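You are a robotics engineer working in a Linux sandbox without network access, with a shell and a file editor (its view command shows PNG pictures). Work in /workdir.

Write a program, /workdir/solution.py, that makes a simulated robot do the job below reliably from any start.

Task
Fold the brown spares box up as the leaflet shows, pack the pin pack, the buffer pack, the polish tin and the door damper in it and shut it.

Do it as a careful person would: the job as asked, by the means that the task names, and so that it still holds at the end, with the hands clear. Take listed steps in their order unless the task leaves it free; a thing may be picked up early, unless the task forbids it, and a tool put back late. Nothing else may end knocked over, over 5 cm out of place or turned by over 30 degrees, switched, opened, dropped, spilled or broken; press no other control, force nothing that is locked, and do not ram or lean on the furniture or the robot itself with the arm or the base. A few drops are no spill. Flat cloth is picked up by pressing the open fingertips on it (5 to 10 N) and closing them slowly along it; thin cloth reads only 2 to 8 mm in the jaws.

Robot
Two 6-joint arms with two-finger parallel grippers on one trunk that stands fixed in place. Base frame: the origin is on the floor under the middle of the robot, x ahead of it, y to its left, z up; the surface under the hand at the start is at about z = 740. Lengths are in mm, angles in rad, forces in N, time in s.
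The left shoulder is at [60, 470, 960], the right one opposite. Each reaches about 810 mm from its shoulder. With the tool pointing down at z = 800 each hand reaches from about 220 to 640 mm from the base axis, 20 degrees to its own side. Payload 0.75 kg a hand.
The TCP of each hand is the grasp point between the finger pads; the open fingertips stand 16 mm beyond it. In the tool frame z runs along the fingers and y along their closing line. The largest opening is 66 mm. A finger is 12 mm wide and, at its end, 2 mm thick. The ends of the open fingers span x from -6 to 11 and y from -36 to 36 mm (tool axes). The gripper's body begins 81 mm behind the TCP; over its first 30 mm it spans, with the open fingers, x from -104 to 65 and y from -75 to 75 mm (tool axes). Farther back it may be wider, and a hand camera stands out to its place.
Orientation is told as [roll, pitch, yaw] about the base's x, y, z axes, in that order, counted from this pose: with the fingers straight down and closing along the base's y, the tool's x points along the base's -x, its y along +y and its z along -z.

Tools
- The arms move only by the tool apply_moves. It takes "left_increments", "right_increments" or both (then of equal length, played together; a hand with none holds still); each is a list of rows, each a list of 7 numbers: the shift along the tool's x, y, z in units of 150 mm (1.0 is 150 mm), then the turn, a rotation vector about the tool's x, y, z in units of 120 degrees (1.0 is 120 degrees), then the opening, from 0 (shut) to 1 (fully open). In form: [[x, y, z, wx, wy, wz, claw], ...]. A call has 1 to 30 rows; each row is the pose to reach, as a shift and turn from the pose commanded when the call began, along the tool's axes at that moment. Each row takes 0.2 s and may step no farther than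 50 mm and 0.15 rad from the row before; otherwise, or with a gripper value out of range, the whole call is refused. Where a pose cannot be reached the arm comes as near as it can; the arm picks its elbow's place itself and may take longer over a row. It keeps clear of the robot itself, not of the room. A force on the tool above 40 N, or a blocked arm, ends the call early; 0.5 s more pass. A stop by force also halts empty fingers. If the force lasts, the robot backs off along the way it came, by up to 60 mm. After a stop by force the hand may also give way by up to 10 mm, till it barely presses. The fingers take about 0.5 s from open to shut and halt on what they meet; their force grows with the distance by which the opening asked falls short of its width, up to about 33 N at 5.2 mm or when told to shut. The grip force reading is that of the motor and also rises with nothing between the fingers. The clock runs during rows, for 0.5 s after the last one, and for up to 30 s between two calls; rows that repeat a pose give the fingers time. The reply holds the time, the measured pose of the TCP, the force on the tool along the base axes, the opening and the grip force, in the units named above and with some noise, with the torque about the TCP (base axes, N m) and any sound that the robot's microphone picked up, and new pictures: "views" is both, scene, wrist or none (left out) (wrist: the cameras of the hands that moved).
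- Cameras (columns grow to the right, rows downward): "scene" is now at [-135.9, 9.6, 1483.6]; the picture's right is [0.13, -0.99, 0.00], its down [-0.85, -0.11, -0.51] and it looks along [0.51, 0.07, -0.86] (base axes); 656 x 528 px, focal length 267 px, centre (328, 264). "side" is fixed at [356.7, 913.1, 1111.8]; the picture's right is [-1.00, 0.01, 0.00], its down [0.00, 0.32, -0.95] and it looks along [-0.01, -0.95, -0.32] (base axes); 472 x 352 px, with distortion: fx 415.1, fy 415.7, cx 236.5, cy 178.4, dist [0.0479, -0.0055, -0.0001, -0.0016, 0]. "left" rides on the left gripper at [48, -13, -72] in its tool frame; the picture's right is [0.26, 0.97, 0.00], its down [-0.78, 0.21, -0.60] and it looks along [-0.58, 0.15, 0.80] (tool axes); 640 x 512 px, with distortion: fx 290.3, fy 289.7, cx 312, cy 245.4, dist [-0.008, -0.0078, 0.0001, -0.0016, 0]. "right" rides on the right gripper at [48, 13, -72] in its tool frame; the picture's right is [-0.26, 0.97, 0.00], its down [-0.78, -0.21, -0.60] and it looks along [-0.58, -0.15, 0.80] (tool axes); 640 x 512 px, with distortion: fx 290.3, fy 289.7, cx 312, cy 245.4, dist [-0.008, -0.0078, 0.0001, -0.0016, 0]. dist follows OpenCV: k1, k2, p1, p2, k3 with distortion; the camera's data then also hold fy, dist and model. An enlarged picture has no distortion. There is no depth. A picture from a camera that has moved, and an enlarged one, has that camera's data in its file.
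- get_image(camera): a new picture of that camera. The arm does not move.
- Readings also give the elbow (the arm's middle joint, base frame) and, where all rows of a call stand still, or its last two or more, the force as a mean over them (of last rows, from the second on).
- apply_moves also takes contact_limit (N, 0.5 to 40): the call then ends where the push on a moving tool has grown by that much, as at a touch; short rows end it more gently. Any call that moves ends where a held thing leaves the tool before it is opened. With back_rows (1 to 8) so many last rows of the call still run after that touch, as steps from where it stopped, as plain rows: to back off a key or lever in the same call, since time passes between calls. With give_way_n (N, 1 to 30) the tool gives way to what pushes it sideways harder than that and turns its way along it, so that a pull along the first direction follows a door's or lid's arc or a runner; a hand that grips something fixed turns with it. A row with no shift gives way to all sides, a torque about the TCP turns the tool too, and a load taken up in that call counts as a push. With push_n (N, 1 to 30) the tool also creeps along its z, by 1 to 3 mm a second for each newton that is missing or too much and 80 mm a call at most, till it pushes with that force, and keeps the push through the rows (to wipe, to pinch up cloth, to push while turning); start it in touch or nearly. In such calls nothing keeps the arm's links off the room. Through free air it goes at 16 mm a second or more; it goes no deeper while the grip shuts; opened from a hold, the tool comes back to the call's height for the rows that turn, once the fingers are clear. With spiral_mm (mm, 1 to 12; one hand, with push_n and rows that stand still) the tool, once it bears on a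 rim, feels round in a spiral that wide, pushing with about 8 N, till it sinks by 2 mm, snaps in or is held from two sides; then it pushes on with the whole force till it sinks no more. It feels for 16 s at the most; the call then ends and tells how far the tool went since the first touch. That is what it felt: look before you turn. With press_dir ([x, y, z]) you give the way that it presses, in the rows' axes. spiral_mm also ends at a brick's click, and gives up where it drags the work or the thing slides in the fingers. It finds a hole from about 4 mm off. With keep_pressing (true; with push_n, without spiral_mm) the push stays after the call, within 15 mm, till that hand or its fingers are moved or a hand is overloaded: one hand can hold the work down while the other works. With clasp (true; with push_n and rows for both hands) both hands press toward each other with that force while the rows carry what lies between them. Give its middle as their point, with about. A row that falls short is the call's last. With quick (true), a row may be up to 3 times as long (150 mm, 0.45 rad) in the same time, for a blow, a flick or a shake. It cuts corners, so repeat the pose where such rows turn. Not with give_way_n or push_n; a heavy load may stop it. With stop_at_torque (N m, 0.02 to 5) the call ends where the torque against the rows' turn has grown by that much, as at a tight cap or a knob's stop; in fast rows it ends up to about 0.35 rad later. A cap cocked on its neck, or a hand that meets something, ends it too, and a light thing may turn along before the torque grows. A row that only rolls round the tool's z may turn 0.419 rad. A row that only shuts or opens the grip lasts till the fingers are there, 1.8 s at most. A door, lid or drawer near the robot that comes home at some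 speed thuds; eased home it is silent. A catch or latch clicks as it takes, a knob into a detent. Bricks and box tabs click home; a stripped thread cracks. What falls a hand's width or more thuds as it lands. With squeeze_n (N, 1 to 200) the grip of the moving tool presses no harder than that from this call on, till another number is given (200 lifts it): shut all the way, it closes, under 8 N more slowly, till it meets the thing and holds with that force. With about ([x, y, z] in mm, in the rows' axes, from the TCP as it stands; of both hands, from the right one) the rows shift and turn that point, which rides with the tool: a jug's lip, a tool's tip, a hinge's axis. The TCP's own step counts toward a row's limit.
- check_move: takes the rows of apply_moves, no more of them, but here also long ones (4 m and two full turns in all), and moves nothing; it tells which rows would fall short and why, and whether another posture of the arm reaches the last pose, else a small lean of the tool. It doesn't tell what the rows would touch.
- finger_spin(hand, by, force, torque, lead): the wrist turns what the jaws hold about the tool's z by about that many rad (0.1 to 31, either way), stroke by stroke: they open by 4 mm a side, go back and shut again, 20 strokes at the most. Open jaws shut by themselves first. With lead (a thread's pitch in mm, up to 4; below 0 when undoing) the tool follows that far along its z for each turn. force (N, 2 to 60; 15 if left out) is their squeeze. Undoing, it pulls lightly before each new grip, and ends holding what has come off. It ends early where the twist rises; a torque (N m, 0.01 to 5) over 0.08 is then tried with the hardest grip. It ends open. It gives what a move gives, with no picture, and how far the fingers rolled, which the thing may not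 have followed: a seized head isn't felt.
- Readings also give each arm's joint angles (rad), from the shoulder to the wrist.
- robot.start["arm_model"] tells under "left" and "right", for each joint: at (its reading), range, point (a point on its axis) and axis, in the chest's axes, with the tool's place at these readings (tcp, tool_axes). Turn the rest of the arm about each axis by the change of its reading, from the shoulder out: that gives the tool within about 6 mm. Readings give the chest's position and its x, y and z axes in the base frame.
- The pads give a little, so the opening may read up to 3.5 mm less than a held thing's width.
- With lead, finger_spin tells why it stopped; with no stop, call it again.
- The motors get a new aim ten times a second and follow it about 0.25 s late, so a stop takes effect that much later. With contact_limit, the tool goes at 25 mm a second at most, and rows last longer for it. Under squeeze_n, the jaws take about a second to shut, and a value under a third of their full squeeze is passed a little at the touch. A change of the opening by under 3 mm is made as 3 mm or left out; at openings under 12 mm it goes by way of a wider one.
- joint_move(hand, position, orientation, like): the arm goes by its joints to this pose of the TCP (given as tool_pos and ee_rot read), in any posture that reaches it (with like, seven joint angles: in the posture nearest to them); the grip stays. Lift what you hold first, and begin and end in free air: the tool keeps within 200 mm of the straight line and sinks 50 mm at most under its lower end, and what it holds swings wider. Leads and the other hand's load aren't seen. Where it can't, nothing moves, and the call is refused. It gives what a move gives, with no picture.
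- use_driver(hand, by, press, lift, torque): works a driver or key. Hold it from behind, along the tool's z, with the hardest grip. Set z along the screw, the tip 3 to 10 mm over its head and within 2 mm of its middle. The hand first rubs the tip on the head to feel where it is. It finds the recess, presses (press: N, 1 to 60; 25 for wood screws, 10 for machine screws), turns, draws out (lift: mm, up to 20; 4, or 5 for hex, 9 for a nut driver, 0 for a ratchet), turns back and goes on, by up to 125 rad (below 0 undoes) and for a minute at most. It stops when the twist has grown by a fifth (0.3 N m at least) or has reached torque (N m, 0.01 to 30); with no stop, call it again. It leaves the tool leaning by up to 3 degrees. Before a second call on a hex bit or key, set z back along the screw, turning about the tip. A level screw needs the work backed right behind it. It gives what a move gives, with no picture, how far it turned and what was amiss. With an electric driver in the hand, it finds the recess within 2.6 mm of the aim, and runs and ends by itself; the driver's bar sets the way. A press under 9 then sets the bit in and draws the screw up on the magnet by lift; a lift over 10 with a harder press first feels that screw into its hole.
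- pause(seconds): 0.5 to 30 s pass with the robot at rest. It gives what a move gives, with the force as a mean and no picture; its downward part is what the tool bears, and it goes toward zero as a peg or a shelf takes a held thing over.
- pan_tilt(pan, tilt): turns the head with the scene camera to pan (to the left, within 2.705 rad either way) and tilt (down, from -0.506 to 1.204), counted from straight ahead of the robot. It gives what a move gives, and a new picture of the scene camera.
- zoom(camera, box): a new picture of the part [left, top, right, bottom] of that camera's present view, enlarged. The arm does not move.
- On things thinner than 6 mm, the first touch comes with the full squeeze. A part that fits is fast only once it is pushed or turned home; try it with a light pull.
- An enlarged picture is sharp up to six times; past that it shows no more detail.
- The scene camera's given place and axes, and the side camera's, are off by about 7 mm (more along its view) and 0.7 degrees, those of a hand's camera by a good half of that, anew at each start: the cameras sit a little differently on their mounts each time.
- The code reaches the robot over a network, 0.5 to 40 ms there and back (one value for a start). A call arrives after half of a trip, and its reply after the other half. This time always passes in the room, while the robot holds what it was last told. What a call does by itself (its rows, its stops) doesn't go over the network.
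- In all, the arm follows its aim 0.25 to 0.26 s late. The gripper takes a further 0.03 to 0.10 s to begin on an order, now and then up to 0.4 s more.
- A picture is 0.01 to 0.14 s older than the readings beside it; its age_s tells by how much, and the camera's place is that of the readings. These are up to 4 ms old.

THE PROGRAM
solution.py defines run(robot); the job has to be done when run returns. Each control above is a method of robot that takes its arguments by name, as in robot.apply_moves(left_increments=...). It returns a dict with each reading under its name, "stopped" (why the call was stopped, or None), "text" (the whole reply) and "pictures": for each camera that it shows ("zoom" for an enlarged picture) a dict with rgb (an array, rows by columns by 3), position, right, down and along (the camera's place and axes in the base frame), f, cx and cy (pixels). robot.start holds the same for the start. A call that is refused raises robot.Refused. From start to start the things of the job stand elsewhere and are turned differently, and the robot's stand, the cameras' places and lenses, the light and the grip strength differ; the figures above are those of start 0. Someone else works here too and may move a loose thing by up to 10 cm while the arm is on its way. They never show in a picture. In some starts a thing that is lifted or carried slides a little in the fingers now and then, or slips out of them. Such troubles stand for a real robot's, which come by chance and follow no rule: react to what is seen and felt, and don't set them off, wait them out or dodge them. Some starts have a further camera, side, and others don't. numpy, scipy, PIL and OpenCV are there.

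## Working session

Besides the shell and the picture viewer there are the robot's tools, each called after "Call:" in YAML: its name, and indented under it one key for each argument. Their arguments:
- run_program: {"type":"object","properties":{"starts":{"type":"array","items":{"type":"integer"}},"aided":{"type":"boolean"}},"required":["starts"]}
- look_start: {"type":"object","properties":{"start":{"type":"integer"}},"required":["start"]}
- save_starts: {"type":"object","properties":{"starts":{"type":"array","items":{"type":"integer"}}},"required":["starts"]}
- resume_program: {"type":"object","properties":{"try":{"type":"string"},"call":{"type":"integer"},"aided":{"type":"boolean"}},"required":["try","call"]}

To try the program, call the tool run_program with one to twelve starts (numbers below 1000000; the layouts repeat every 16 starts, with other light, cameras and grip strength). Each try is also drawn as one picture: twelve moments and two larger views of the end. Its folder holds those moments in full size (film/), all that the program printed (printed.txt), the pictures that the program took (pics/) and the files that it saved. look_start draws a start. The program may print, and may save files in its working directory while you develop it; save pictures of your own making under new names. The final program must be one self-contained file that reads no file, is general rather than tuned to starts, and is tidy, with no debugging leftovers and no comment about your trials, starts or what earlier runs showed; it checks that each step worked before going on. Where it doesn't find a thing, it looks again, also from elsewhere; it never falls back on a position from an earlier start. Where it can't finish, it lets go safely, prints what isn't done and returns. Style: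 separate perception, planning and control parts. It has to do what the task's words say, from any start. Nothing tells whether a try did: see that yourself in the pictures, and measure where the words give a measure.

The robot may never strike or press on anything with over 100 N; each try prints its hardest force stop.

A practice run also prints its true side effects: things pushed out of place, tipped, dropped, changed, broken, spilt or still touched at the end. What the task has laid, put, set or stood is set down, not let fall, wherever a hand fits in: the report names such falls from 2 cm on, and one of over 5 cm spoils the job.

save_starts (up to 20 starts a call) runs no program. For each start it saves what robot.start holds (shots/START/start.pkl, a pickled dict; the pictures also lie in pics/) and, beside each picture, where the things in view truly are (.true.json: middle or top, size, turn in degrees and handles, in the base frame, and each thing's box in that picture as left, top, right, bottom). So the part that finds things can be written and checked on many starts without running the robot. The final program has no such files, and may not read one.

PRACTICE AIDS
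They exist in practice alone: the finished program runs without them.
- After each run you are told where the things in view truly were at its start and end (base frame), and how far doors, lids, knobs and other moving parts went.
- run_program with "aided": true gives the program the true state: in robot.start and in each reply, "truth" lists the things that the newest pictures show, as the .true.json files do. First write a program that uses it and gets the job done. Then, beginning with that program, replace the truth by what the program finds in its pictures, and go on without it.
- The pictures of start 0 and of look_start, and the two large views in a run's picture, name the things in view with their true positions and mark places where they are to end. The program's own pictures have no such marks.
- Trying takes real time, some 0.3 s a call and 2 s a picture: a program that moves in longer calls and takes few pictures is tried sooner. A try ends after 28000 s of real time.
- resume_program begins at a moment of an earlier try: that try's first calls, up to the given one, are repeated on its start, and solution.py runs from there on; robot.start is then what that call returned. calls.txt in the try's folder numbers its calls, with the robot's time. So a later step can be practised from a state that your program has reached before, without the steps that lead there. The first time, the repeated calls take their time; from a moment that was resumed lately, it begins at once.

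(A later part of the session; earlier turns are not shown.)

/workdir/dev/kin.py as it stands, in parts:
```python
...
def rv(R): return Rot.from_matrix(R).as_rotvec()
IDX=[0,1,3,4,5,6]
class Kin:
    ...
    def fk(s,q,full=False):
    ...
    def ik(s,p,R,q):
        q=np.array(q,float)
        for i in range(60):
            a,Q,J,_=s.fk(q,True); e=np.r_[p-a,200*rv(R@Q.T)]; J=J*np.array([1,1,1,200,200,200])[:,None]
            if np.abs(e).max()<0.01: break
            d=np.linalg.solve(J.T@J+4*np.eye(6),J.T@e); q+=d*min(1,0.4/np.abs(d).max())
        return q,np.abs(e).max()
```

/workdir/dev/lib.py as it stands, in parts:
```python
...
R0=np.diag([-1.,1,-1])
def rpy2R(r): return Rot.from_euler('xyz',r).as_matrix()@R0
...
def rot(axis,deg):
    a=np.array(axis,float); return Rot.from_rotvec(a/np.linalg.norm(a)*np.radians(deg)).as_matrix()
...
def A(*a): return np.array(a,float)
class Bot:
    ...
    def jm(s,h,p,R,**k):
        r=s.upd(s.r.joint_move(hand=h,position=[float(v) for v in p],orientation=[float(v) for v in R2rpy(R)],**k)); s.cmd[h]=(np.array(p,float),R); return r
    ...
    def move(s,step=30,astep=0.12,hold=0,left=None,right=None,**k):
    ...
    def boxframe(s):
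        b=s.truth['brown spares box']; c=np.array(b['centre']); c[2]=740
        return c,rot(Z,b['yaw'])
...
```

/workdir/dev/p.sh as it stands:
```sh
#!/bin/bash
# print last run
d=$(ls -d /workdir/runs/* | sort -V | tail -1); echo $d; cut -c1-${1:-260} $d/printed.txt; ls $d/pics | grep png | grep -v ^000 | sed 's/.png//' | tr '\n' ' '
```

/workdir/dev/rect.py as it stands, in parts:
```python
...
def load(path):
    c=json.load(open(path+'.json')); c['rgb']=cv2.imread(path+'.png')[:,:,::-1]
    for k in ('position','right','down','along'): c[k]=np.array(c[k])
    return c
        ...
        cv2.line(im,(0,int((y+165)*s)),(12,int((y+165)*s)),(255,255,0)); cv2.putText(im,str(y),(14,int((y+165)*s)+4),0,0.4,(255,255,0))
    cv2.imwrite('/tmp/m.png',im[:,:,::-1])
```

Call:
run_program:
  starts: [11]

```text
start 11: the program ran to its end; ended at 83 s after 106 calls; force stops 0; side effects: none; picture: runs/006_start11/film.png
truly, at the start (base frame, mm): brown spares box middle [359.0, 10.0, 741.0], turned 178.0 degrees; pin pack middle [294.0, 256.0, 750.0], turned 78.0 degrees; brown spares box inside top [359.0, 9.0, 743.0], turned 178.0 degrees; buffer pack middle [474.0, 258.0, 749.0], turned 151.0 degrees; polish tin middle [575.0, 207.0, 749.0], turned -77.0 degrees; door damper middle [378.0, 284.0, 748.0], turned -62.0 degrees; brown spares box back wall middle [356.0, -97.0, 741.0], turned to -0.0 degrees (shut 90.0, open 0.0); brown spares box right side middle [237.0, 14.0, 741.0], turned to 0.0 degrees (shut 90.0, open 0.0); brown spares box front wall middle [362.0, 118.0, 741.0], turned to -0.0 degrees (shut 90.0, open 0.0); brown spares box left side middle [481.0, 7.0, 741.0], turned to 0.0 degrees (shut 90.0, open 0.0); brown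 spares box right back ear middle [234.0, -93.0, 741.0], turned to 0.0 degrees (shut 90.0, open 0.0); brown spares box wall top middle [363.0, 146.0, 741.0], turned to -0.0 degrees (shut 90.0, open 0.0); brown spares box left back ear middle [478.0, -100.0, 741.0], turned to 0.0 degrees (shut 90.0, open 0.0); brown spares box right front ear middle [240.0, 121.0, 741.0], turned to -0.0 degrees (shut 90.0, open 0.0); brown spares box left front ear middle [484.0, 114.0, 741.0], turned to -0.0 degrees (shut 90.0, open 0.0); brown spares box inner wall middle [363.0, 175.0, 741.0], turned to -0.0 degrees (shut 90.0, open 0.0)
truly, at the end (base frame, mm): brown spares box middle [359.0, 10.0, 741.0], turned 178.0 degrees; pin pack middle [294.0, 256.0, 750.0], turned 78.0 degrees; brown spares box inside top [359.0, 9.0, 743.0], turned 178.0 degrees; buffer pack middle [474.0, 258.0, 749.0], turned 151.0 degrees; polish tin middle [575.0, 207.0, 749.0], turned -77.0 degrees; door damper middle [378.0, 284.0, 748.0], turned -62.0 degrees; brown spares box front wall middle [362.0, 118.0, 741.0], turned to -0.0 degrees (shut 90.0, open 0.0); brown spares box wall top middle [363.0, 146.0, 741.0], turned to -0.0 degrees (shut 90.0, open 0.0); brown spares box back wall middle [356.0, -97.0, 741.0], turned to -0.0 degrees (shut 90.0, open 0.0); brown spares box inner wall middle [363.0, 175.0, 741.0], turned to -0.0 degrees (shut 90.0, open 0.0); brown spares box lid middle [353.0, -199.0, 741.0], turned to 0.0 degrees (shut 90.0, open 0.0); brown spares box left back ear middle [478.0, -100.0, 741.0], turned to 0.0 degrees (shut 90.0, open 0.0); brown spares box left front ear middle [484.0, 114.0, 741.0], turned to -0.0 degrees (shut 90.0, open 0.0); brown spares box left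 lid wing middle [464.0, -205.0, 741.0], turned to 0.0 degrees (shut 90.0, open 0.0); brown spares box right front ear middle [240.0, 121.0, 741.0], turned to -0.0 degrees (shut 90.0, open 0.0); brown spares box right back ear middle [234.0, -93.0, 741.0], turned to 0.0 degrees (shut 90.0, open 0.0)
truly, parts that move: brown spares box back wall turns from 90 (shut) to 0 (open) degrees: -0 at the start, -0 to -0 on the way, -0 at the end; brown spares box right side turns from 90 (shut) to 0 (open) degrees: 0 at the start, 0 to 0 on the way, 0 at the end; brown spares box front wall turns from 90 (shut) to 0 (open) degrees: -0 at the start, -0 to -0 on the way, -0 at the end; brown spares box left side turns from 90 (shut) to 0 (open) degrees: 0 at the start, 0 to 0 on the way, 0 at the end; brown spares box right back ear turns from 90 (shut) to 0 (open) degrees: 0 at the start, 0 to 0 on the way, 0 at the end; brown spares box wall top turns from 90 (shut) to 0 (open) degrees: -0 at the start, -0 to -0 on the way, -0 at the end; brown spares box left back ear turns from 90 (shut) to 0 (open) degrees: 0 at the start, 0 to 0 on the way, 0 at the end; brown spares box right front ear turns from 90 (shut) to 0 (open) degrees: -0 at the start, -0 to -0 on the way, -0 at the end
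```

```bash
cd /workdir; d=$(ls -d runs/* | tail -1); cat > dev/an1.py <<'EOF'
import sys; sys.path.insert(0,'/workdir/dev')
from lib import *
from kin import *
m,log=pickle.load(open(sys.argv[1]+'/log.pkl','rb'))
for h in ('left','right'):
    K=Kin({'arm_model':m},h); E=[];T=[];D=[]
    for qc,r in log:
        q=np.array(r[h+'_joint angles'])[IDX]; p,R,J,_=K.fk(q,True)
        E.append(qc[h]-q); T.append(-J.T@np.r_[np.array(r[h+'_wrist_force'])/1000,r[h+'_moment']]); D.append(p-r[h+'_tool_pos'])
    E=np.array(E);T=np.array(T)
    print(h,'fk diff',np.mean(D,0),np.std(D,0),'q',np.round(qc[h],2).tolist())
    for j in range(6):
        print(' j',j,np.round(1000*E[17*j:17*j+17,j]).astype(int),'fit',np.round(np.polyfit(E[:,j],T[:,j],1),2).tolist())
        print('   tau',np.round(100*T[17*j:17*j+17,j]).astype(int))
    print(np.round(1000*E[-3:]))
EOF
python3 dev/an1.py $d
```

```text
left fk diff [ 0.1 -0.1 -0.1] [0.3 0.2 0.3] q [0.7, 0.33, 1.72, 0.34, 0.89, -0.36]
 j 0 [10  4  1  0 -3 -1 -3 -4 -3 -3 -5  5  3  2  2  1  1] fit [7.68, -0.0]
   tau [-16 -31 -35 -48 -25  14 -21  -3   8 -43  51  -9  21 -22   0 -14 -10]
 j 1 [ -5  -2 -12 -22 -32 -42 -45 -45 -46 -40 -41 -29 -19  -9  -4   0  -4] fit [17.18, 0.31]
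   tau [ -2  81  12   2 -17 -73 -75 -72 -75 -76  26   0  79 -12  -7  59 -71]
 j 2 [  0   6  -4 -11 -12 -10 -10  -9  -5  -6  -7   3   1   4   5   3   2] fit [114.67, 0.27]
   tau [  77   90  -12 -145 -146 -101  -77 -107 -102 -134 -162   56   70  100   89   92   50]
 j 3 [ 12   9  -2  -2   1  -5   1   1  -2   4 -11  11   4   5   4   5   6] fit [6.92, -0.01]
   tau [  5  -1 -25  -8  -4  -9   5   0 -21  -3  -4   2   4   6   6  28 -12]
 j 4 [11  8 -3 -6  2 -9 -1 -4 -3 -2 -7  3  7  4  9  8  8] fit [33.02, -0.14]
   tau [ 64   9 -20 -19  33 -70  -7  -8 -14 -30 -43 -66 -56 -55  -9 -33   4]
 j 5 [  2   4 -11  -8 -11  -5 -11 -10 -11  -6  -2  -1  12   0   3   3   3] fit [0.91, -0.0]
   tau [ 1 -2 -5 -2 -1 -1 -4 -6 -2 -2  1  3 -1  0 -2 -1 -2]
[[  1. -16.  -3.  -1.   3.   3.]
 [  1. -16.  -5.   2.   3.   1.]
 [  1. -16.  -5.   2.   3.   1.]]
right fk diff [0.1 0.1 0. ] [0.3 0.3 0.3] q [0.7, 0.33, 1.72, 0.34, 0.89, -0.36]
 j 0 [ 1  2 -3 -4 -3 -1 -3 -2 -2 -3 -4  3  3  4  3  1  4] fit [-5.77, -0.02]
   tau [ -7   2  12  -3 -29  33  34   1  23  -1  17  14  -6   1  73  32  23]
 j 1 [  1  -1 -11 -21 -31 -41 -39 -46 -45 -43 -42 -30 -20 -10  -5  -4  -5] fit [21.94, 0.47]
   tau [  32   32  -41  -59  -87 -139  -34  -79  -18  -27  -58  -55  -14   53   -6   25   11]
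 j 2 [  3  -1  -6  -9 -10 -10 -10 -11 -14 -12 -16  -4   4   0   3   1   1] fit [111.16, 0.33]
   tau [  99   61  -82  -71 -121 -129 -175 -132 -113 -127 -164  -80   38   30   55  115  106]
 j 3 [ 11  11  -1  -2  -1   2  -4  -1   0  -5 -11   4   6   5   6   3   6] fit [7.3, -0.02]
   tau [ -4  10  -8  -7  -2  -3 -15 -19   1  -3 -25  13  -9  -8   5   6   7]
 j 4 [ 9  5 -3 -9 -6 -7  1 -5 -6 -7 -4  3  1  1  8  5  4] fit [3.09, -0.03]
   tau [-51 -28  -2 -46 -37 -65 -13 -24 -62 -14 -15 -46 -46 -29  11 -31 -30]
 j 5 [  9   2  -9   4  -4 -13   0  -8   3  -3  -9  11   3   5  -1   9  -4] fit [2.06, -0.0]
   tau [ 0  2 -5  4 -3 -3 -2 -3  0 -2 -3  5 -3  0 -1  6  0]
[[ -1. -17.  -3.   6.   2.  -4.]
 [ -1. -17.  -5.   6.   4.  -4.]
 [ -1. -17.  -5.   6.   4.  -4.]]
```

```bash
cd /workdir
cat > solution.py <<'EOF'
import sys; sys.path.insert(0,'/workdir/dev')
from lib import *
from kin import *
def run(robot):
    b=Bot(robot); K={h:Kin(robot.start,h) for h in ('left','right')}
    c,B=b.boxframe(); rng=np.random.default_rng(1)
    log=[]
    b.jm('right',A(330,-400,1000),R0)
    for h,s in (('left',1),('right',-1)):
        n=0
        while n<22:
            yaw=rng.uniform(-120,120)-50*s; tilt=rng.uniform(0,40); az=np.radians(rng.uniform(-100,100)-50*s)
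            R=rot([np.sin(az),-np.cos(az),0],tilt)@rot(Z,yaw)@R0
            look=R@A(-0.3,-0.1*s*-1,0.9)
            tgt=c+B@A(rng.uniform(-80,80),rng.uniform(-120,120),0)
            cam=tgt-look/np.linalg.norm(look)*rng.uniform(200,330)
            p=cam-R@A(48,-13*s,-72)
            q,e=K[h].ik(p,R,[0.7,0.33,1.72,0,0.89,0])
            if e>0.1 or p[2]<830 or p[0]>480 or p[0]<250 or np.any(q<K[h].lim[:,0]+.1) or np.any(q>K[h].lim[:,1]-.1) or abs(q[4])<0.25 or abs(q[3])>1.4: continue
            try: b.jm(h,p,R,like=[*q[:2],0,*q[2:]])
            except robot.Refused as ex: print(ex); continue
            r=b.move(**{h:[(None,)]},views='wrist')
            log.append((h,q,r)); n+=1
        b.jm(h,A(330,400*s,1000),R0)
    pickle.dump((robot.start,log),open('log.pkl','wb'))
EOF
cat > dev/model.py <<'EOF'
import numpy as np, cv2
from kin import axrot, rv
from scipy.spatial.transform import Rotation as Rot
T=2.7
def mirror(pts): return [(-u,v) for u,v in pts]
def flip(pts): return [(u,-v) for u,v in pts]
EAR=[(99.6,78.6),(146,78.6),(146,118.6),(135.8,137.8),(99.6,137.8)]
SIDE=[(96.5,-78.6),(147.4,-78.6),(147.4,78.6),(96.5,78.6)]
WING=[(92.3,138),(100,139.5),(109,145.5),(118,155.5),(127,169),(135,185.5),(135,263),(92.3,279)]
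def sym(pts): return pts+mirror(pts)[::-1]
PANELS={ # name: parent, hinge point, outward dir, polygon
 'base':(None,None,None,sym([(96.5,-81.5),(96.5,81.6)])),
 'right side':('base',(96.5,0),(1,0),SIDE),
 'left side':('base',(-96.5,0),(-1,0),mirror(SIDE)),
 'right back ear':('right side',(0,78.2),(0,1),EAR),
 'left back ear':('left side',(0,78.2),(0,1),mirror(EAR)),
 'right front ear':('right side',(0,-78.2),(0,-1),flip(EAR)),
 'left front ear':('left side',(0,-78.2),(0,-1),flip(mirror(EAR))),
 'front wall':('base',(0,-81.5),(0,-1),sym([(97.5,-132.6),(97.5,-81.5)])),
 'wall top':('front wall',(0,-132.6),(0,-1),sym([(93.5,-139.2),(93.5,-132.6)])),
 'inner wall':('wall top',(0,-139.2),(0,-1),sym([(35.5,-188.5),(37.5,-191.5),(68.5,-191.5),(70.5,-188.5),(90.5,-188.5),(93.5,-139.2)])),
 'back wall':('base',(0,81.6),(0,1),sym([(96.3,81.6),(96.3,132.6)])),
 'lid':('back wall',(0,132.6),(0,1),sym([(92.3,132.6),(92.3,285.4)])),
 'right lid wing':('lid',(92.3,0),(1,0),WING),
 'left lid wing':('lid',(-92.3,0),(-1,0),mirror(WING)),
 'lid flap':('lid',(0,285.4),(0,1),sym([(87.5,285.4),(76,328)])),
}
SLOT=[(35,-77.5),(71,-77.5),(71,-73),(35,-73)]
def flat_mask(s=4):
    m=np.zeros((int(560*s),int(320*s)),np.uint8)
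    f=lambda P:np.round(((np.array(P)+[160,210])*s-0.5)*16).astype(np.int32)
    for n,(_,_,_,P) in PANELS.items(): cv2.fillPoly(m,[f(P)],255,shift=4)
    for P in (SLOT,mirror(SLOT)): cv2.fillPoly(m,[f(P)],0,shift=4)
    return m
def flat_samples(step=4):
    m=flat_mask(); out=[]
    polys=[(n,P,1) for n,(_,_,_,P) in PANELS.items()]+[('slotr',SLOT,-1),('slotl',mirror(SLOT),-1)]
    for n,P,sg in polys:
        P=np.array(P,float); area=np.sum(P[:,0]*np.roll(P[:,1],-1)-P[:,1]*np.roll(P[:,0],-1))
        for k,(a,b) in enumerate(zip(P,np.roll(P,-1,0))):
            L=np.linalg.norm(b-a); t=(b-a)/L; nn=np.array([t[1],-t[0]])*np.sign(area)*sg
            if L<6: continue
            for d in np.linspace(2.5,L-2.5,max(1,int(L/step))):
                p=a+t*d
                free=0
                for o in (1,2,3,4,6,9,14,20,30,45):
                    q=((p+nn*o+[160,210])*4).astype(int)
                    if 0<=q[0]<m.shape[1] and 0<=q[1]<m.shape[0] and m[q[1],q[0]]: break
                    free=o
                if free>=1: out.append((*p,*nn,free,n,k))
    return np.array([o[:5] for o in out],float),[o[5:] for o in out]
def project(cam,Pc):
    x=Pc[...,0]/Pc[...,2];y=Pc[...,1]/Pc[...,2]
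    d=cam.get('dist')
    if d is not None:
        r2=np.minimum(x*x+y*y,3); k=1+d[0]*r2+d[1]*r2*r2
        x,y=x*k+2*d[2]*x*y+d[3]*(r2+2*x*x), y*k+d[2]*(r2+2*y*y)+2*d[3]*x*y
    return np.stack([cam['cx']+cam['f']*x,cam['cy']+cam.get('fy',cam['f'])*y],-1)
def campose(cam): return Rot.from_matrix(np.array([cam['right'],cam['down'],cam['along']]).T).as_matrix(),np.array(cam['position'])
def sample(img,q):
    q=(q-0.5).astype(np.float32)
    return cv2.remap(img,q[...,0],q[...,1],cv2.INTER_LINEAR,borderMode=cv2.BORDER_CONSTANT,borderValue=np.nan)
def feature(cam):
    im=cv2.GaussianBlur(cam['rgb'].astype(np.float32),(0,0),0.7)
    f=im[...,0]-im[...,2]
    dark=(im.max(2)<60).astype(np.uint8)
    dark=cv2.dilate(cv2.morphologyEx(dark,cv2.MORPH_OPEN,np.ones((11,11),np.uint8)),np.ones((9,9),np.uint8))
    f[dark>0]=np.nan
    return f
S,SN=flat_samples()
def fit_flat(cam,R,t,ranges=(40,30,20,12,8,5,4,3,3)):
    """R,t: box frame -> camera frame"""
    f=feature(cam); P=np.c_[S[:,:2],np.full(len(S),T)]; N=np.c_[S[:,2:4],np.zeros(len(S))]
    for rg in ranges:
        Pc=P@R.T+t; q=project(cam,Pc); tn=project(cam,(P+np.c_[-N[:,1],N[:,0],N[:,2]])@R.T+t)-q; nn=project(cam,(P+N)@R.T+t)-q
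        n=np.c_[tn[:,1],-tn[:,0]]/np.linalg.norm(tn,axis=1)[:,None]; sc=np.sum(n*nn,1); n*=np.sign(sc)[:,None]
        o=np.arange(-rg-2,rg+2.01,0.5); prof=sample(f,q[:,None]+n[:,None]*o[None,:,None])
        g=np.nan_to_num(prof[:,:-4]-prof[:,4:]); oo=o[2:-2]
        k=np.argmax(g[:,1:-1]*(1-0.3*np.abs(oo[1:-1])/rg),1)+1; i=np.arange(len(k)); a,b,c=g[i,k-1],g[i,k],g[i,k+1]
        d=oo[k]+0.25*np.clip((a-c)/np.minimum(a-2*b+c,-1e-3),-2,2)
        ok=(b>14)&(Pc[:,2]>30)&(S[:,4]*np.abs(sc)>(rg if rg>8 else 4))&(a>0)&(c>0)
        tgt=np.sum(q*n,1)+d
        for it in range(4):
            Pc=P@R.T+t; q=project(cam,Pc); r=tgt-np.sum(q*n,1)
            Jp=np.stack([np.sum((project(cam,Pc+e*0.01)-q)*n,1)*100 for e in np.eye(3)],1)
            c0=np.array([0,0,100.]); J=np.c_[Jp,np.cross(Pc-c0,Jp)]
            w=ok/(1+(r/(rg/4))**2)**(1 if it==0 else 2)
            H=J.T@(J*w[:,None]); x=np.linalg.solve(H+np.diag([1,1,1,1e4,1e4,1e4])*rg*0.02,J.T@(w*r))
            Q=Rot.from_rotvec(x[3:]).as_matrix(); R=Q@R; t=Q@(t-c0)+c0+x[:3]
    good=ok&(np.abs(r)<1.5)
    return R,t,dict(r=r/np.abs(sc),good=good,ok=ok,q=q,H=H,rms=np.sqrt(np.mean(r[good]**2)),sc=sc)
EOF
```

```text
(no output)
```

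Call:
run_program:
  starts: [11,4]
  aided: true

```text
start 11: the program ran to its end; ended at 137 s after 91 calls; force stops 0; side effects: none; picture: runs/007_start11/film.png
truly, at the start (base frame, mm): brown spares box middle [359.0, 10.0, 741.0], turned 178.0 degrees; pin pack middle [294.0, 256.0, 750.0], turned 78.0 degrees; brown spares box inside top [359.0, 9.0, 743.0], turned 178.0 degrees; buffer pack middle [474.0, 258.0, 749.0], turned 151.0 degrees; polish tin middle [575.0, 207.0, 749.0], turned -77.0 degrees; door damper middle [378.0, 284.0, 748.0], turned -62.0 degrees; brown spares box back wall middle [356.0, -97.0, 741.0], turned to -0.0 degrees (shut 90.0, open 0.0); brown spares box right side middle [237.0, 14.0, 741.0], turned to 0.0 degrees (shut 90.0, open 0.0); brown spares box front wall middle [362.0, 118.0, 741.0], turned to -0.0 degrees (shut 90.0, open 0.0); brown spares box left side middle [481.0, 7.0, 741.0], turned to 0.0 degrees (shut 90.0, open 0.0); brown spares box right back ear middle [234.0, -93.0, 741.0], turned to 0.0 degrees (shut 90.0, open 0.0); brown spares box wall top middle [363.0, 146.0, 741.0], turned to -0.0 degrees (shut 90.0, open 0.0); brown spares box left back ear middle [478.0, -100.0, 741.0], turned to 0.0 degrees (shut 90.0, open 0.0); brown spares box right front ear middle [240.0, 121.0, 741.0], turned to -0.0 degrees (shut 90.0, open 0.0); brown spares box left front ear middle [484.0, 114.0, 741.0], turned to -0.0 degrees (shut 90.0, open 0.0); brown spares box inner wall middle [363.0, 175.0, 741.0], turned to -0.0 degrees (shut 90.0, open 0.0)
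truly, at the end (base frame, mm): brown spares box middle [359.0, 10.0, 741.0], turned 178.0 degrees; pin pack middle [294.0, 256.0, 750.0], turned 78.0 degrees; brown spares box inside top [359.0, 9.0, 743.0], turned 178.0 degrees; buffer pack middle [474.0, 258.0, 749.0], turned 151.0 degrees; polish tin middle [575.0, 207.0, 749.0], turned -77.0 degrees; door damper middle [378.0, 284.0, 748.0], turned -62.0 degrees; brown spares box lid flap middle [350.0, -296.0, 741.0], turned to 0.0 degrees (shut 90.0, open 0.0); brown spares box lid middle [353.0, -199.0, 741.0], turned to 0.0 degrees (shut 90.0, open 0.0); brown spares box right lid wing middle [241.0, -199.0, 741.0], turned to 0.0 degrees (shut 90.0, open 0.0); brown spares box inner wall middle [363.0, 175.0, 741.0], turned to -0.0 degrees (shut 90.0, open 0.0); brown spares box left lid wing middle [464.0, -205.0, 741.0], turned to 0.0 degrees (shut 90.0, open 0.0); brown spares box wall top middle [363.0, 146.0, 741.0], turned to -0.0 degrees (shut 90.0, open 0.0); brown spares box front wall middle [362.0, 118.0, 741.0], turned to -0.0 degrees (shut 90.0, open 0.0); brown spares box right front ear middle [240.0, 121.0, 741.0], turned to -0.0 degrees (shut 90.0, open 0.0); brown spares box back wall middle [356.0, -97.0, 741.0], turned to -0.0 degrees (shut 90.0, open 0.0); brown spares box right back ear middle [234.0, -93.0, 741.0], turned to 0.0 degrees (shut 90.0, open 0.0)
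truly, parts that move: brown spares box back wall turns from 90 (shut) to 0 (open) degrees: -0 at the start, -0 to -0 on the way, -0 at the end; brown spares box right side turns from 90 (shut) to 0 (open) degrees: 0 at the start, 0 to 0 on the way, 0 at the end; brown spares box front wall turns from 90 (shut) to 0 (open) degrees: -0 at the start, -0 to -0 on the way, -0 at the end; brown spares box left side turns from 90 (shut) to 0 (open) degrees: 0 at the start, 0 to 0 on the way, 0 at the end; brown spares box right back ear turns from 90 (shut) to 0 (open) degrees: 0 at the start, 0 to 0 on the way, 0 at the end; brown spares box wall top turns from 90 (shut) to 0 (open) degrees: -0 at the start, -0 to -0 on the way, -0 at the end; brown spares box left back ear turns from 90 (shut) to 0 (open) degrees: 0 at the start, 0 to 0 on the way, 0 at the end; brown spares box right front ear turns from 90 (shut) to 0 (open) degrees: -0 at the start, -0 to -0 on the way, -0 at the end

start 4: the program ran to its end; ended at 136 s after 91 calls; force stops 0; side effects: none; picture: runs/007_start4/film.png
truly, at the start (base frame, mm): brown spares box middle [395.0, -44.0, 741.0], turned 160.0 degrees; pin pack middle [475.0, 360.0, 750.0], turned 58.0 degrees; brown spares box inside top [394.0, -46.0, 743.0], turned 160.0 degrees; buffer pack middle [547.0, 159.0, 749.0], turned 21.0 degrees; polish tin middle [581.0, 347.0, 749.0], turned -162.0 degrees; door damper middle [348.0, 187.0, 748.0], turned -25.0 degrees; brown spares box right side middle [280.0, -2.0, 741.0], turned to 0.0 degrees (shut 90.0, open 0.0); brown spares box front wall middle [432.0, 56.0, 741.0], turned to -0.0 degrees (shut 90.0, open 0.0); brown spares box back wall middle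 [357.0, -145.0, 741.0], turned to -0.0 degrees (shut 90.0, open 0.0); brown spares box right front ear middle [317.0, 99.0, 741.0], turned to -0.0 degrees (shut 90.0, open 0.0); brown spares box right back ear middle [243.0, -102.0, 741.0], turned to 0.0 degrees (shut 90.0, open 0.0); brown spares box wall top middle [442.0, 83.0, 741.0], turned to -0.0 degrees (shut 90.0, open 0.0); brown spares box inner wall middle [451.0, 110.0, 741.0], turned to -0.0 degrees (shut 90.0, open 0.0); brown spares box left side middle [509.0, -87.0, 741.0], turned to 0.0 degrees (shut 90.0, open 0.0); brown spares box left front ear middle [546.0, 14.0, 741.0], turned to -0.0 degrees (shut 90.0, open 0.0); brown spares box left back ear middle [472.0, -187.0, 741.0], turned to 0.0 degrees (shut 90.0, open 0.0)
truly, at the end (base frame, mm): brown spares box middle [395.0, -44.0, 741.0], turned 160.0 degrees; pin pack middle [475.0, 360.0, 750.0], turned 58.0 degrees; brown spares box inside top [394.0, -46.0, 743.0], turned 160.0 degrees; buffer pack middle [547.0, 159.0, 749.0], turned 21.0 degrees; polish tin middle [581.0, 347.0, 749.0], turned -162.0 degrees; door damper middle [348.0, 187.0, 748.0], turned -25.0 degrees; brown spares box lid flap middle [288.0, -332.0, 741.0], turned to 0.0 degrees (shut 90.0, open 0.0); brown spares box left lid wing middle [426.0, -282.0, 741.0], turned to 0.0 degrees (shut 90.0, open 0.0); brown spares box lid middle [322.0, -241.0, 741.0], turned to -0.0 degrees (shut 90.0, open 0.0); brown spares box right lid wing middle [216.0, -205.0, 741.0], turned to 0.0 degrees (shut 90.0, open 0.0); brown spares box back wall middle [357.0, -145.0, 741.0], turned to -0.0 degrees (shut 90.0, open 0.0); brown spares box left back ear middle [472.0,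 -187.0, 741.0], turned to 0.0 degrees (shut 90.0, open 0.0); brown spares box right back ear middle [243.0, -102.0, 741.0], turned to 0.0 degrees (shut 90.0, open 0.0); brown spares box right front ear middle [317.0, 99.0, 741.0], turned to -0.0 degrees (shut 90.0, open 0.0); brown spares box inner wall middle [451.0, 110.0, 741.0], turned to -0.0 degrees (shut 90.0, open 0.0); brown spares box wall top middle [442.0, 83.0, 741.0], turned to -0.0 degrees (shut 90.0, open 0.0)
truly, parts that move: brown spares box right side turns from 90 (shut) to 0 (open) degrees: 0 at the start, 0 to 0 on the way, 0 at the end; brown spares box front wall turns from 90 (shut) to 0 (open) degrees: -0 at the start, -0 to -0 on the way, -0 at the end; brown spares box back wall turns from 90 (shut) to 0 (open) degrees: -0 at the start, -0 to -0 on the way, -0 at the end; brown spares box right front ear turns from 90 (shut) to 0 (open) degrees: -0 at the start, -0 to -0 on the way, -0 at the end; brown spares box right back ear turns from 90 (shut) to 0 (open) degrees: 0 at the start, 0 to 0 on the way, 0 at the end; brown spares box wall top turns from 90 (shut) to 0 (open) degrees: -0 at the start, -0 to -0 on the way, -0 at the end; brown spares box inner wall turns from 90 (shut) to 0 (open) degrees: -0 at the start, -0 to -0 on the way, -0 at the end; brown spares box left side turns from 90 (shut) to 0 (open) degrees: 0 at the start, 0 to 0 on the way, 0 at the end
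```

```bash
cd /workdir; cat > dev/an2.py <<'EOF'
import sys; sys.path.insert(0,'/workdir/dev')
from lib import *
from kin import *
from model import *
import collections
from PIL import Image
d=sys.argv[1]
start,log=pickle.load(open(d+'/log.pkl','rb'))
CEN={'back wall':(0,107.2),'front wall':(0,-107.2),'inner wall':(0,-164.4),'wall top':(0,-136),'left side':(-122,0),'right side':(122,0),'lid':(0,209),'lid flap':(0,306.5),'left back ear':(-122,107),'right back ear':(122,107),'left front ear':(-122,-107),'right front ear':(122,-107)}
def truepose(truths):
    D={}
    for t in truths:
        n=t['name'].replace('brown spares box ','')
        if n in CEN: D[n]=t['centre'][:2]
    a=np.array([CEN[n] for n in D]);b=np.array([D[n] for n in D]); ac=a-a.mean(0);bc=b-b.mean(0)
    yaw=np.arctan2(np.sum(ac[:,0]*bc[:,1]-ac[:,1]*bc[:,0]),np.sum(ac*bc)); B=rot(Z,np.degrees(yaw))
    return np.r_[b.mean(0)-B[:2,:2]@a.mean(0),740],B
c,B=truepose([t for _,_,r in log for t in r['truth']])
print(c,np.degrees(rv(B)))
res=collections.defaultdict(list); ims=[]; out=[]
for h,qc,r in log:
    cam=r['pictures'][h]; Rc,pc=campose(cam)
    R,t,I=fit_flat(cam,Rc.T@B,Rc.T@(c-pc))
    Rt=B@R.T; pt=c-Rt@t
    p,Q=np.array(r[h+'_tool_pos']),rpy2R(r[h+'_ee_rot'])
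    dR=Rt@Rc.T; ptcp=pt+dR@(p-pc)
    if len(sys.argv)>2 and len(out)%2==0: print(h,I['good'].sum(),I['ok'].sum(),'%.2f'%I['rms'],'dtcp',ptcp-p,'tool',Q.T@(ptcp-p),'drot',np.degrees(rv(dR)),'tool',Q.T@np.degrees(rv(dR)))
    out.append((h,np.array(r[h+'_joint angles'])[IDX],qc,p,Q,Rc,pc,Rt,pt,I['good'].sum(),I['ok'].sum(),I['rms']))
    if I['good'].sum()>0.85*I['ok'].sum():
        for i in np.where(I['ok']&(np.abs(I['r'])<2))[0]: res[SN[i]].append(I['r'][i])
    im=cam['rgb'].copy()
    for q,g in zip(I['q'][I['ok']],I['good'][I['ok']]): cv2.circle(im,(int(q[0]),int(q[1])),1,(0,255,0) if g else (255,0,0),-1)
    ims.append(im)
pickle.dump((start['arm_model'],out),open(d+'/cal.pkl','wb'))
if len(sys.argv)>2: print({f'{k[0]}{k[1]}':round(float(np.median(v)),1) for k,v in sorted(res.items())})
Image.fromarray(np.vstack([np.hstack(ims[0:3]),np.hstack(ims[22:25])])).resize((1440,768)).save('/tmp/m.png')
EOF
python3 dev/an2.py runs/007_start4; python3 dev/an2.py runs/007_start11 v
```

```text
[394.5 -44.4 740. ] [  0.    0.  159.7]
[358.9  10.4 740. ] [  0.    0.  178.4]
left 274 275 0.32 dtcp [ 1.2 -1.3  2.7] tool [-2.2 -1.5 -1.8] drot [-1.1 -2.5 -2.5] tool [-0.6 -0.5  3.6]
left 296 296 0.32 dtcp [-2.3 -0.5  4.3] tool [-2.6 -2.4 -3.4] drot [ 0.3 -2.6 -2.7] tool [-0.9  0.4  3.7]
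left 183 183 0.32 dtcp [-4.  -1.1  4.6] tool [ 3.4  0.6 -5.2] drot [ 0.  -1.7 -3.5] tool [1.1 0.8 3.7]
left 238 241 0.43 dtcp [-2.4 -5.9  4.9] tool [-1.2 -5.6 -5.7] drot [-0.6  0.4 -3.8] tool [ 1.2 -0.5  3.6]
left 173 184 0.38 dtcp [-5.3 -5.   3.7] tool [-6.1 -3.9 -3.7] drot [-0.8 -0.3 -3.7] tool [-0.5 -0.7  3.7]
left 130 131 0.14 dtcp [-5.9 -1.   4.8] tool [ 3.1 -0.5 -7. ] drot [ 0.7 -0.4 -4.2] tool [1.4 1.  3.9]
left 101 101 0.19 dtcp [-0.6 -4.2  3.5] tool [ 0.3 -4.5 -3.2] drot [-0.8 -1.  -3.7] tool [ 0.8 -0.8  3.7]
left 131 136 0.31 dtcp [-2.1 -6.9  4.7] tool [ 3.8 -5.1 -5.9] drot [ 0.5  0.6 -3.5] tool [0.6 0.7 3.4]
left 127 131 0.35 dtcp [-1.3 -4.   3.6] tool [ 1.1 -4.3 -3.3] drot [-1.1 -0.8 -3.6] tool [ 1.1 -0.5  3.6]
left 259 259 0.26 dtcp [-5.3 -3.   3.8] tool [-6.4 -0.6 -3.2] drot [-0.7 -1.4 -3.5] tool [-1.   0.5  3.6]
left 176 177 0.31 dtcp [-0.2 -1.4  5. ] tool [-2.6 -2.7 -3.7] drot [-0.3 -2.3 -2.7] tool [-0.4 -0.6  3.5]
right 190 193 0.27 dtcp [-3.2 -3.9  0.7] tool [ 3.6  2.  -2.9] drot [-0.1 -0.5  1.1] tool [ 0.1 -0.3 -1.2]
right 179 185 0.28 dtcp [-5.6  2.7 -0.1] tool [ 4.2  4.3 -1.8] drot [ 0.2 -0.7  0.9] tool [-0.1 -1.  -0.6]
right 234 243 0.45 dtcp [-3.1  5.   1.5] tool [ 5.6  2.  -1.2] drot [ 0.2 -1.   0.6] tool [-0.8 -0.6 -0.7]
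right 139 151 0.29 dtcp [-3.9  1.9  2. ] tool [ 3.9  1.9 -1.8] drot [ 0.2 -0.6  0.6] tool [-0.2 -0.5 -0.6]
right 158 171 0.28 dtcp [ 1.3 -0.5  1.5] tool [ 1.2 -0.7 -1.5] drot [-0.4 -0.7  0.8] tool [ 0.3  0.7 -0.7]
right 185 187 0.37 dtcp [0.1 1.2 3.2] tool [ 0.9 -1.1 -3.1] drot [-0.4 -0.9  0.6] tool [ 0.3  1.  -0.6]
right 163 174 0.30 dtcp [-2.4  6.   1. ] tool [ 6.3  1.6 -1.2] drot [-0.  -1.1  0.7] tool [-0.9 -0.7 -0.7]
right 186 186 0.27 dtcp [-0.7 -1.8 -0.1] tool [ 1.5  1.2 -0. ] drot [-0.2 -0.9  0.4] tool [ 0.7  0.5 -0.5]
right 226 236 0.37 dtcp [-5.8  4.7  0.6] tool [ 7.1  1.8 -1.8] drot [ 0.3 -0.9  1.1] tool [-0.9 -0.4 -1. ]
right 271 274 0.35 dtcp [-5.5  5.2  0.6] tool [ 7.3  1.9 -1. ] drot [ 0.3 -1.1  0.8] tool [-0.9 -0.6 -0.9]
right 212 212 0.27 dtcp [-6.1  4.2  0.1] tool [ 7.1  1.7 -1.4] drot [ 0.4 -1.   1. ] tool [-0.9 -0.6 -1. ]
{'back wall0': 0.1, 'back wall1': 0.4, 'back wall2': 0.1, 'base0': 0.8, 'base2': 0.2, 'front wall3': 0.4, 'inner wall1': -0.0, 'inner wall3': -0.0, 'inner wall4': 0.2, 'inner wall6': 0.2, 'inner wall7': -0.0, 'inner wall9': -0.0, 'inner wall11': -0.0, 'left back ear1': -0.3, 'left back ear2': -0.7, 'left back ear3': -0.8, 'left back ear4': 0.0, 'left front ear1': -0.4, 'left front ear2': -0.3, 'left front ear3': 0.4, 'left front ear4': -0.1, 'left lid wing0': -1.2, 'left lid wing1': -0.7, 'left lid wing2': -0.4, 'left lid wing3': -0.3, 'left lid wing4': -0.4, 'left lid wing5': 0.1, 'left lid wing6': -0.1, 'left side0': 0.2, 'left side1': 0.1, 'left side2': 0.2, 'lid0': 0.4, 'lid1': 0.2, 'lid2': 0.4, 'lid flap0': -0.0, 'lid flap1': 0.4, 'lid flap2': -0.1, 'right back ear1': -0.4, 'right back ear2': -0.9, 'right back ear3': -1.0, 'right back ear4': -0.0, 'right front ear1': -0.4, 'right front ear2': -0.3, 'right front ear3': 0.4, 'right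 front ear4': 0.0, 'right lid wing0': -0.3, 'right lid wing1': -0.6, 'right lid wing2': -0.4, 'right lid wing3': -0.4, 'right lid wing4': -0.4, 'right lid wing5': 0.1, 'right lid wing6': -0.0, 'right side0': 0.5, 'right side1': 0.0, 'right side2': -0.1, 'slotl0': 0.1, 'slotl2': -0.0, 'slotr0': 0.1, 'slotr2': -0.0, 'wall top0': 0.1, 'wall top2': 0.1}
```

View /tmp/m.png

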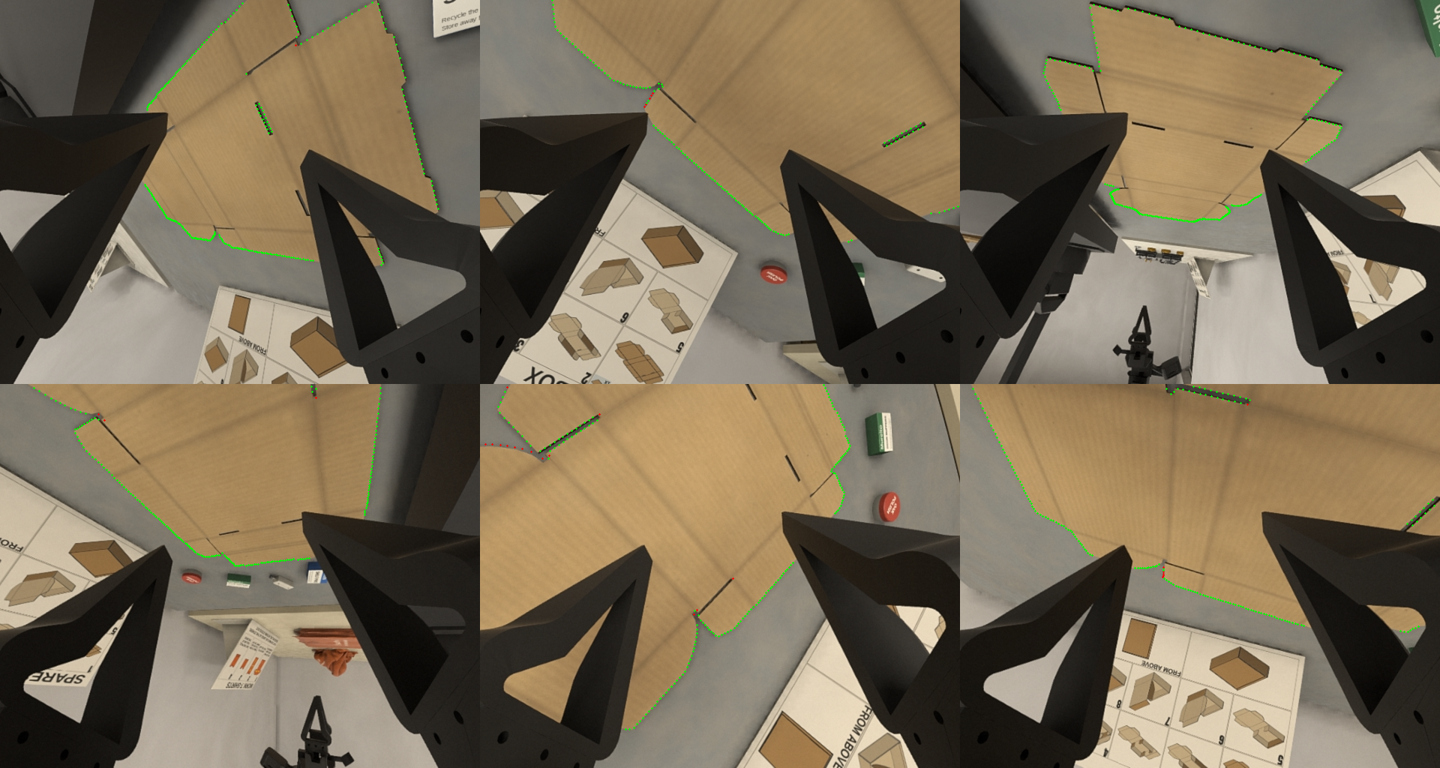

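```bash
cd /workdir; cat > dev/an3.py <<'EOF'
import sys; sys.path.insert(0,'/workdir/dev')
from lib import *
from kin import *
from scipy.optimize import least_squares
for d in sys.argv[1:]:
  m,out=pickle.load(open(d+'/cal.pkl','rb'))
  for h in ('left','right'):
    K=Kin({'arm_model':m},h); D=[o for o in out if o[0]==h and o[9]>0.85*o[10] and o[9]>90]
    def grav(q):
        p,R,J,P=K.fk(q,True); Ax=J[3:].T
        ms=[(1,(P[1]+P[2])/2,0.8),(2,(P[2]+P[3])/2,0.4),(3,(P[3]+P[4])/2,0.25),(4,P[5],0.1),(5,p+R@A(-15,0,-110),0.6)]
        return np.array([sum(Ax[j]@np.cross((c-P[j])/1000,[0,0,-9.81*w]) for k,c,w in ms if k>=j) for j in range(6)])
    G=[grav(o[1]) for o in D]
    def res(x,mode):
        r=[]
        for (h_,q,qc,p,Q,Rc,pc,Rt,pt,*_),g in zip(D,G):
            dq=x[:6].copy()
            if mode>=1: dq+=x[12:18]*g
            if mode>=2: dq+=x[18:24]*np.tanh(g/0.03)
            if mode>=3: dq+=x[24:30]*np.sign(qc-q-A(0,-.022,-.003,0,0,0))
            p0,R0_=K.fk(q); p1,R1=K.fk(q+dq); dR=R1@R0_.T
            Rm=dR@Rc@Rot.from_rotvec(x[9:12]).as_matrix(); pm=p1+dR@(pc-p)+dR@(p-p0)+R1@x[6:9]
            tip=A(0,0,100)
            r.append(np.r_[pt+Rt@tip-pm-Rm@tip,150*rv(Rt@Rm.T)])
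        return np.r_[np.ravel(r),x[:6]*10,x[6:9]*.1,x[9:12]*50,x[12:]*20]
    for mode in (0,1,2,3):
        s=least_squares(res,np.zeros(30),args=(mode,)); r=s.fun[:6*len(D)].reshape(-1,6)
        print(d[-7:],h,len(D),mode,'rms',r.std(0),'dq',1000*s.x[:6],'cam',s.x[6:9],1000*s.x[9:12],*( [1000*s.x[12+6*k:18+6*k] for k in range(mode)]))
EOF
python3 dev/an3.py runs/007_start11 runs/007_start4
```

```text
start11 left 22 0 rms [0.7 1.2 0.5 0.4 0.5 0.4] dq [  8.6  -6.8  11.6  -0.  -21.9 -50. ] cam [-2.6 -0.5 -3.8] [ 2.8 -4.8  3.1]
start11 left 22 1 rms [0.7 1.1 0.4 0.4 0.5 0.4] dq [  8.9 -12.    3.4  -0.8 -22.7 -50.2] cam [-2.6 -0.6 -3.5] [ 2.7 -4.5  2.1] [ 0.   0.5  3.4  6.2 -1.7 -4.3]
start11 left 22 2 rms [0.7 1.1 0.4 0.5 0.5 0.4] dq [  8.8  -9.6   3.3  -0.8 -22.7 -50.2] cam [-2.6 -0.6 -3.5] [ 2.6 -4.5  2.1] [ 0.   0.5  3.1  8.9 -8.7 -1.4] [-0.  -2.4  0.8 -0.5  1.  -0.3]
start11 left 22 3 rms [0.7 1.1 0.4 0.5 0.5 0.4] dq [  8.9  -9.9   0.9  -1.  -22.9 -50.2] cam [-2.7 -0.6 -3.5] [ 2.6 -4.5  1.9] [ -0.    0.6   4.2   9.8 -10.6  -0.7] [-0.  -2.5  0.2 -0.6  0.9 -0.3] [-0.1 -0.3  0.2  0.2 -0.2  0.4]
start11 right 22 0 rms [0.5 0.6 0.5 0.3 0.3 0.2] dq [  8.2   2.7   6.4 -14.8 -16.5   0. ] cam [ 3.8  0.9 -4.2] [2.1 2.3 3.3]
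start11 right 22 1 rms [0.5 0.6 0.5 0.3 0.3 0.2] dq [  8.3  -1.5  10.2 -14.9 -16.8   0.4] cam [ 3.8  0.9 -4.2] [2.5 2.4 3.2] [ 0.   0.6 -1.1 -3.8  1.4 -5.8]
start11 right 22 2 rms [0.5 0.6 0.5 0.3 0.4 0.2] dq [  8.3  -1.2   8.1 -14.9 -16.8   0.4] cam [ 3.8  0.9 -4.2] [2.5 2.3 3.2] [-0.   0.6 -1.1 -2.5  3.8 -3.6] [ 0.  -0.3  2.  -0.2 -0.5 -0.3]
start11 right 22 3 rms [0.5 0.5 0.5 0.3 0.4 0.2] dq [  8.3  -1.    7.5 -15.  -17.    0.6] cam [ 3.8  0.9 -4.3] [2.6 2.3 3.2] [-0.   0.6 -0.9 -1.1  3.4 -3.5] [ 0.  -0.3  1.9 -0.6 -0.4 -0.9] [-0.1 -0.   0.   0.   0.2  0.8]
_start4 left 22 0 rms [0.9 1.2 0.9 0.4 0.6 0.3] dq [-10.1   7.6  -3.7  -4.5  29.5 -84.7] cam [ 6.  -0.7  4.9] [ 0.7 -0.8  2.5]
_start4 left 22 1 rms [0.9 1.1 0.9 0.6 0.5 0.3] dq [-10.1  11.7  -0.6  -4.2  28.  -85.1] cam [ 6.2 -0.7  4.3] [ 1.4 -0.5  2.3] [ -0.   -0.4  -1.4 -11.8  12.2  11.2]
_start4 left 22 2 rms [0.9 1.1 0.9 0.6 0.5 0.3] dq [-10.1   9.2  -0.3  -4.2  28.  -85.1] cam [ 6.2 -0.7  4.3] [ 1.4 -0.4  2.3] [  0.   -0.3  -1.5 -14.1  12.1   2.4] [-0.   2.3 -0.1  0.6  0.1  0.8]
_start4 left 22 3 rms [0.9 1.1 0.9 0.6 0.5 0.3] dq [-10.1   9.    0.6  -4.1  28.5 -85.2] cam [ 6.2 -0.7  4.3] [ 1.3 -0.5  2.2] [ -0.   -0.3  -1.9 -13.7  16.9   2.3] [ 0.   2.2  0.2  0.5 -0.6  0.9] [-0.   0.1  0.2 -0.1  0.7 -0.1]
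_start4 right 22 0 rms [0.7 1.5 1.6 0.7 0.9 0.6] dq [  5.6 -11.   24.2  30.2 -52.6  11.4] cam [-0.5 -2.7  5.4] [ 3.4  0.3 -2. ]
_start4 right 22 1 rms [0.5 1.4 1.5 0.9 0.8 0.4] dq [  6.4 -30.   29.8  27.9 -47.9  10.6] cam [-0.9 -2.7  7.9] [ 2.9  0.6 -0.5] [ -0.    2.   -1.5  29.7 -10.1  -6.7]
_start4 right 22 2 rms [0.5 1.4 1.5 0.9 0.8 0.4] dq [  6.4 -24.   23.7  27.9 -47.8  10.7] cam [-0.8 -2.7  7.9] [ 3.   0.5 -0.5] [-0.   2.  -1.4 31.  -2.5  0.5] [ 0.  -6.   5.9 -0.3 -1.3 -1. ]
_start4 right 22 3 rms [0.6 1.2 1.4 0.9 0.8 0.4] dq [  6.1 -22.9  40.6  28.2 -49.7  10.5] cam [-0.9 -2.6  8. ] [ 2.8  0.7 -0.5] [-0.   1.7 -8.3 27.6 13.4 -0.2] [ 0.  -5.7 10.1  0.4 -0.4 -1.3] [ 0.6 -0.5 -2.6  0.6  0.1  0.3]
```

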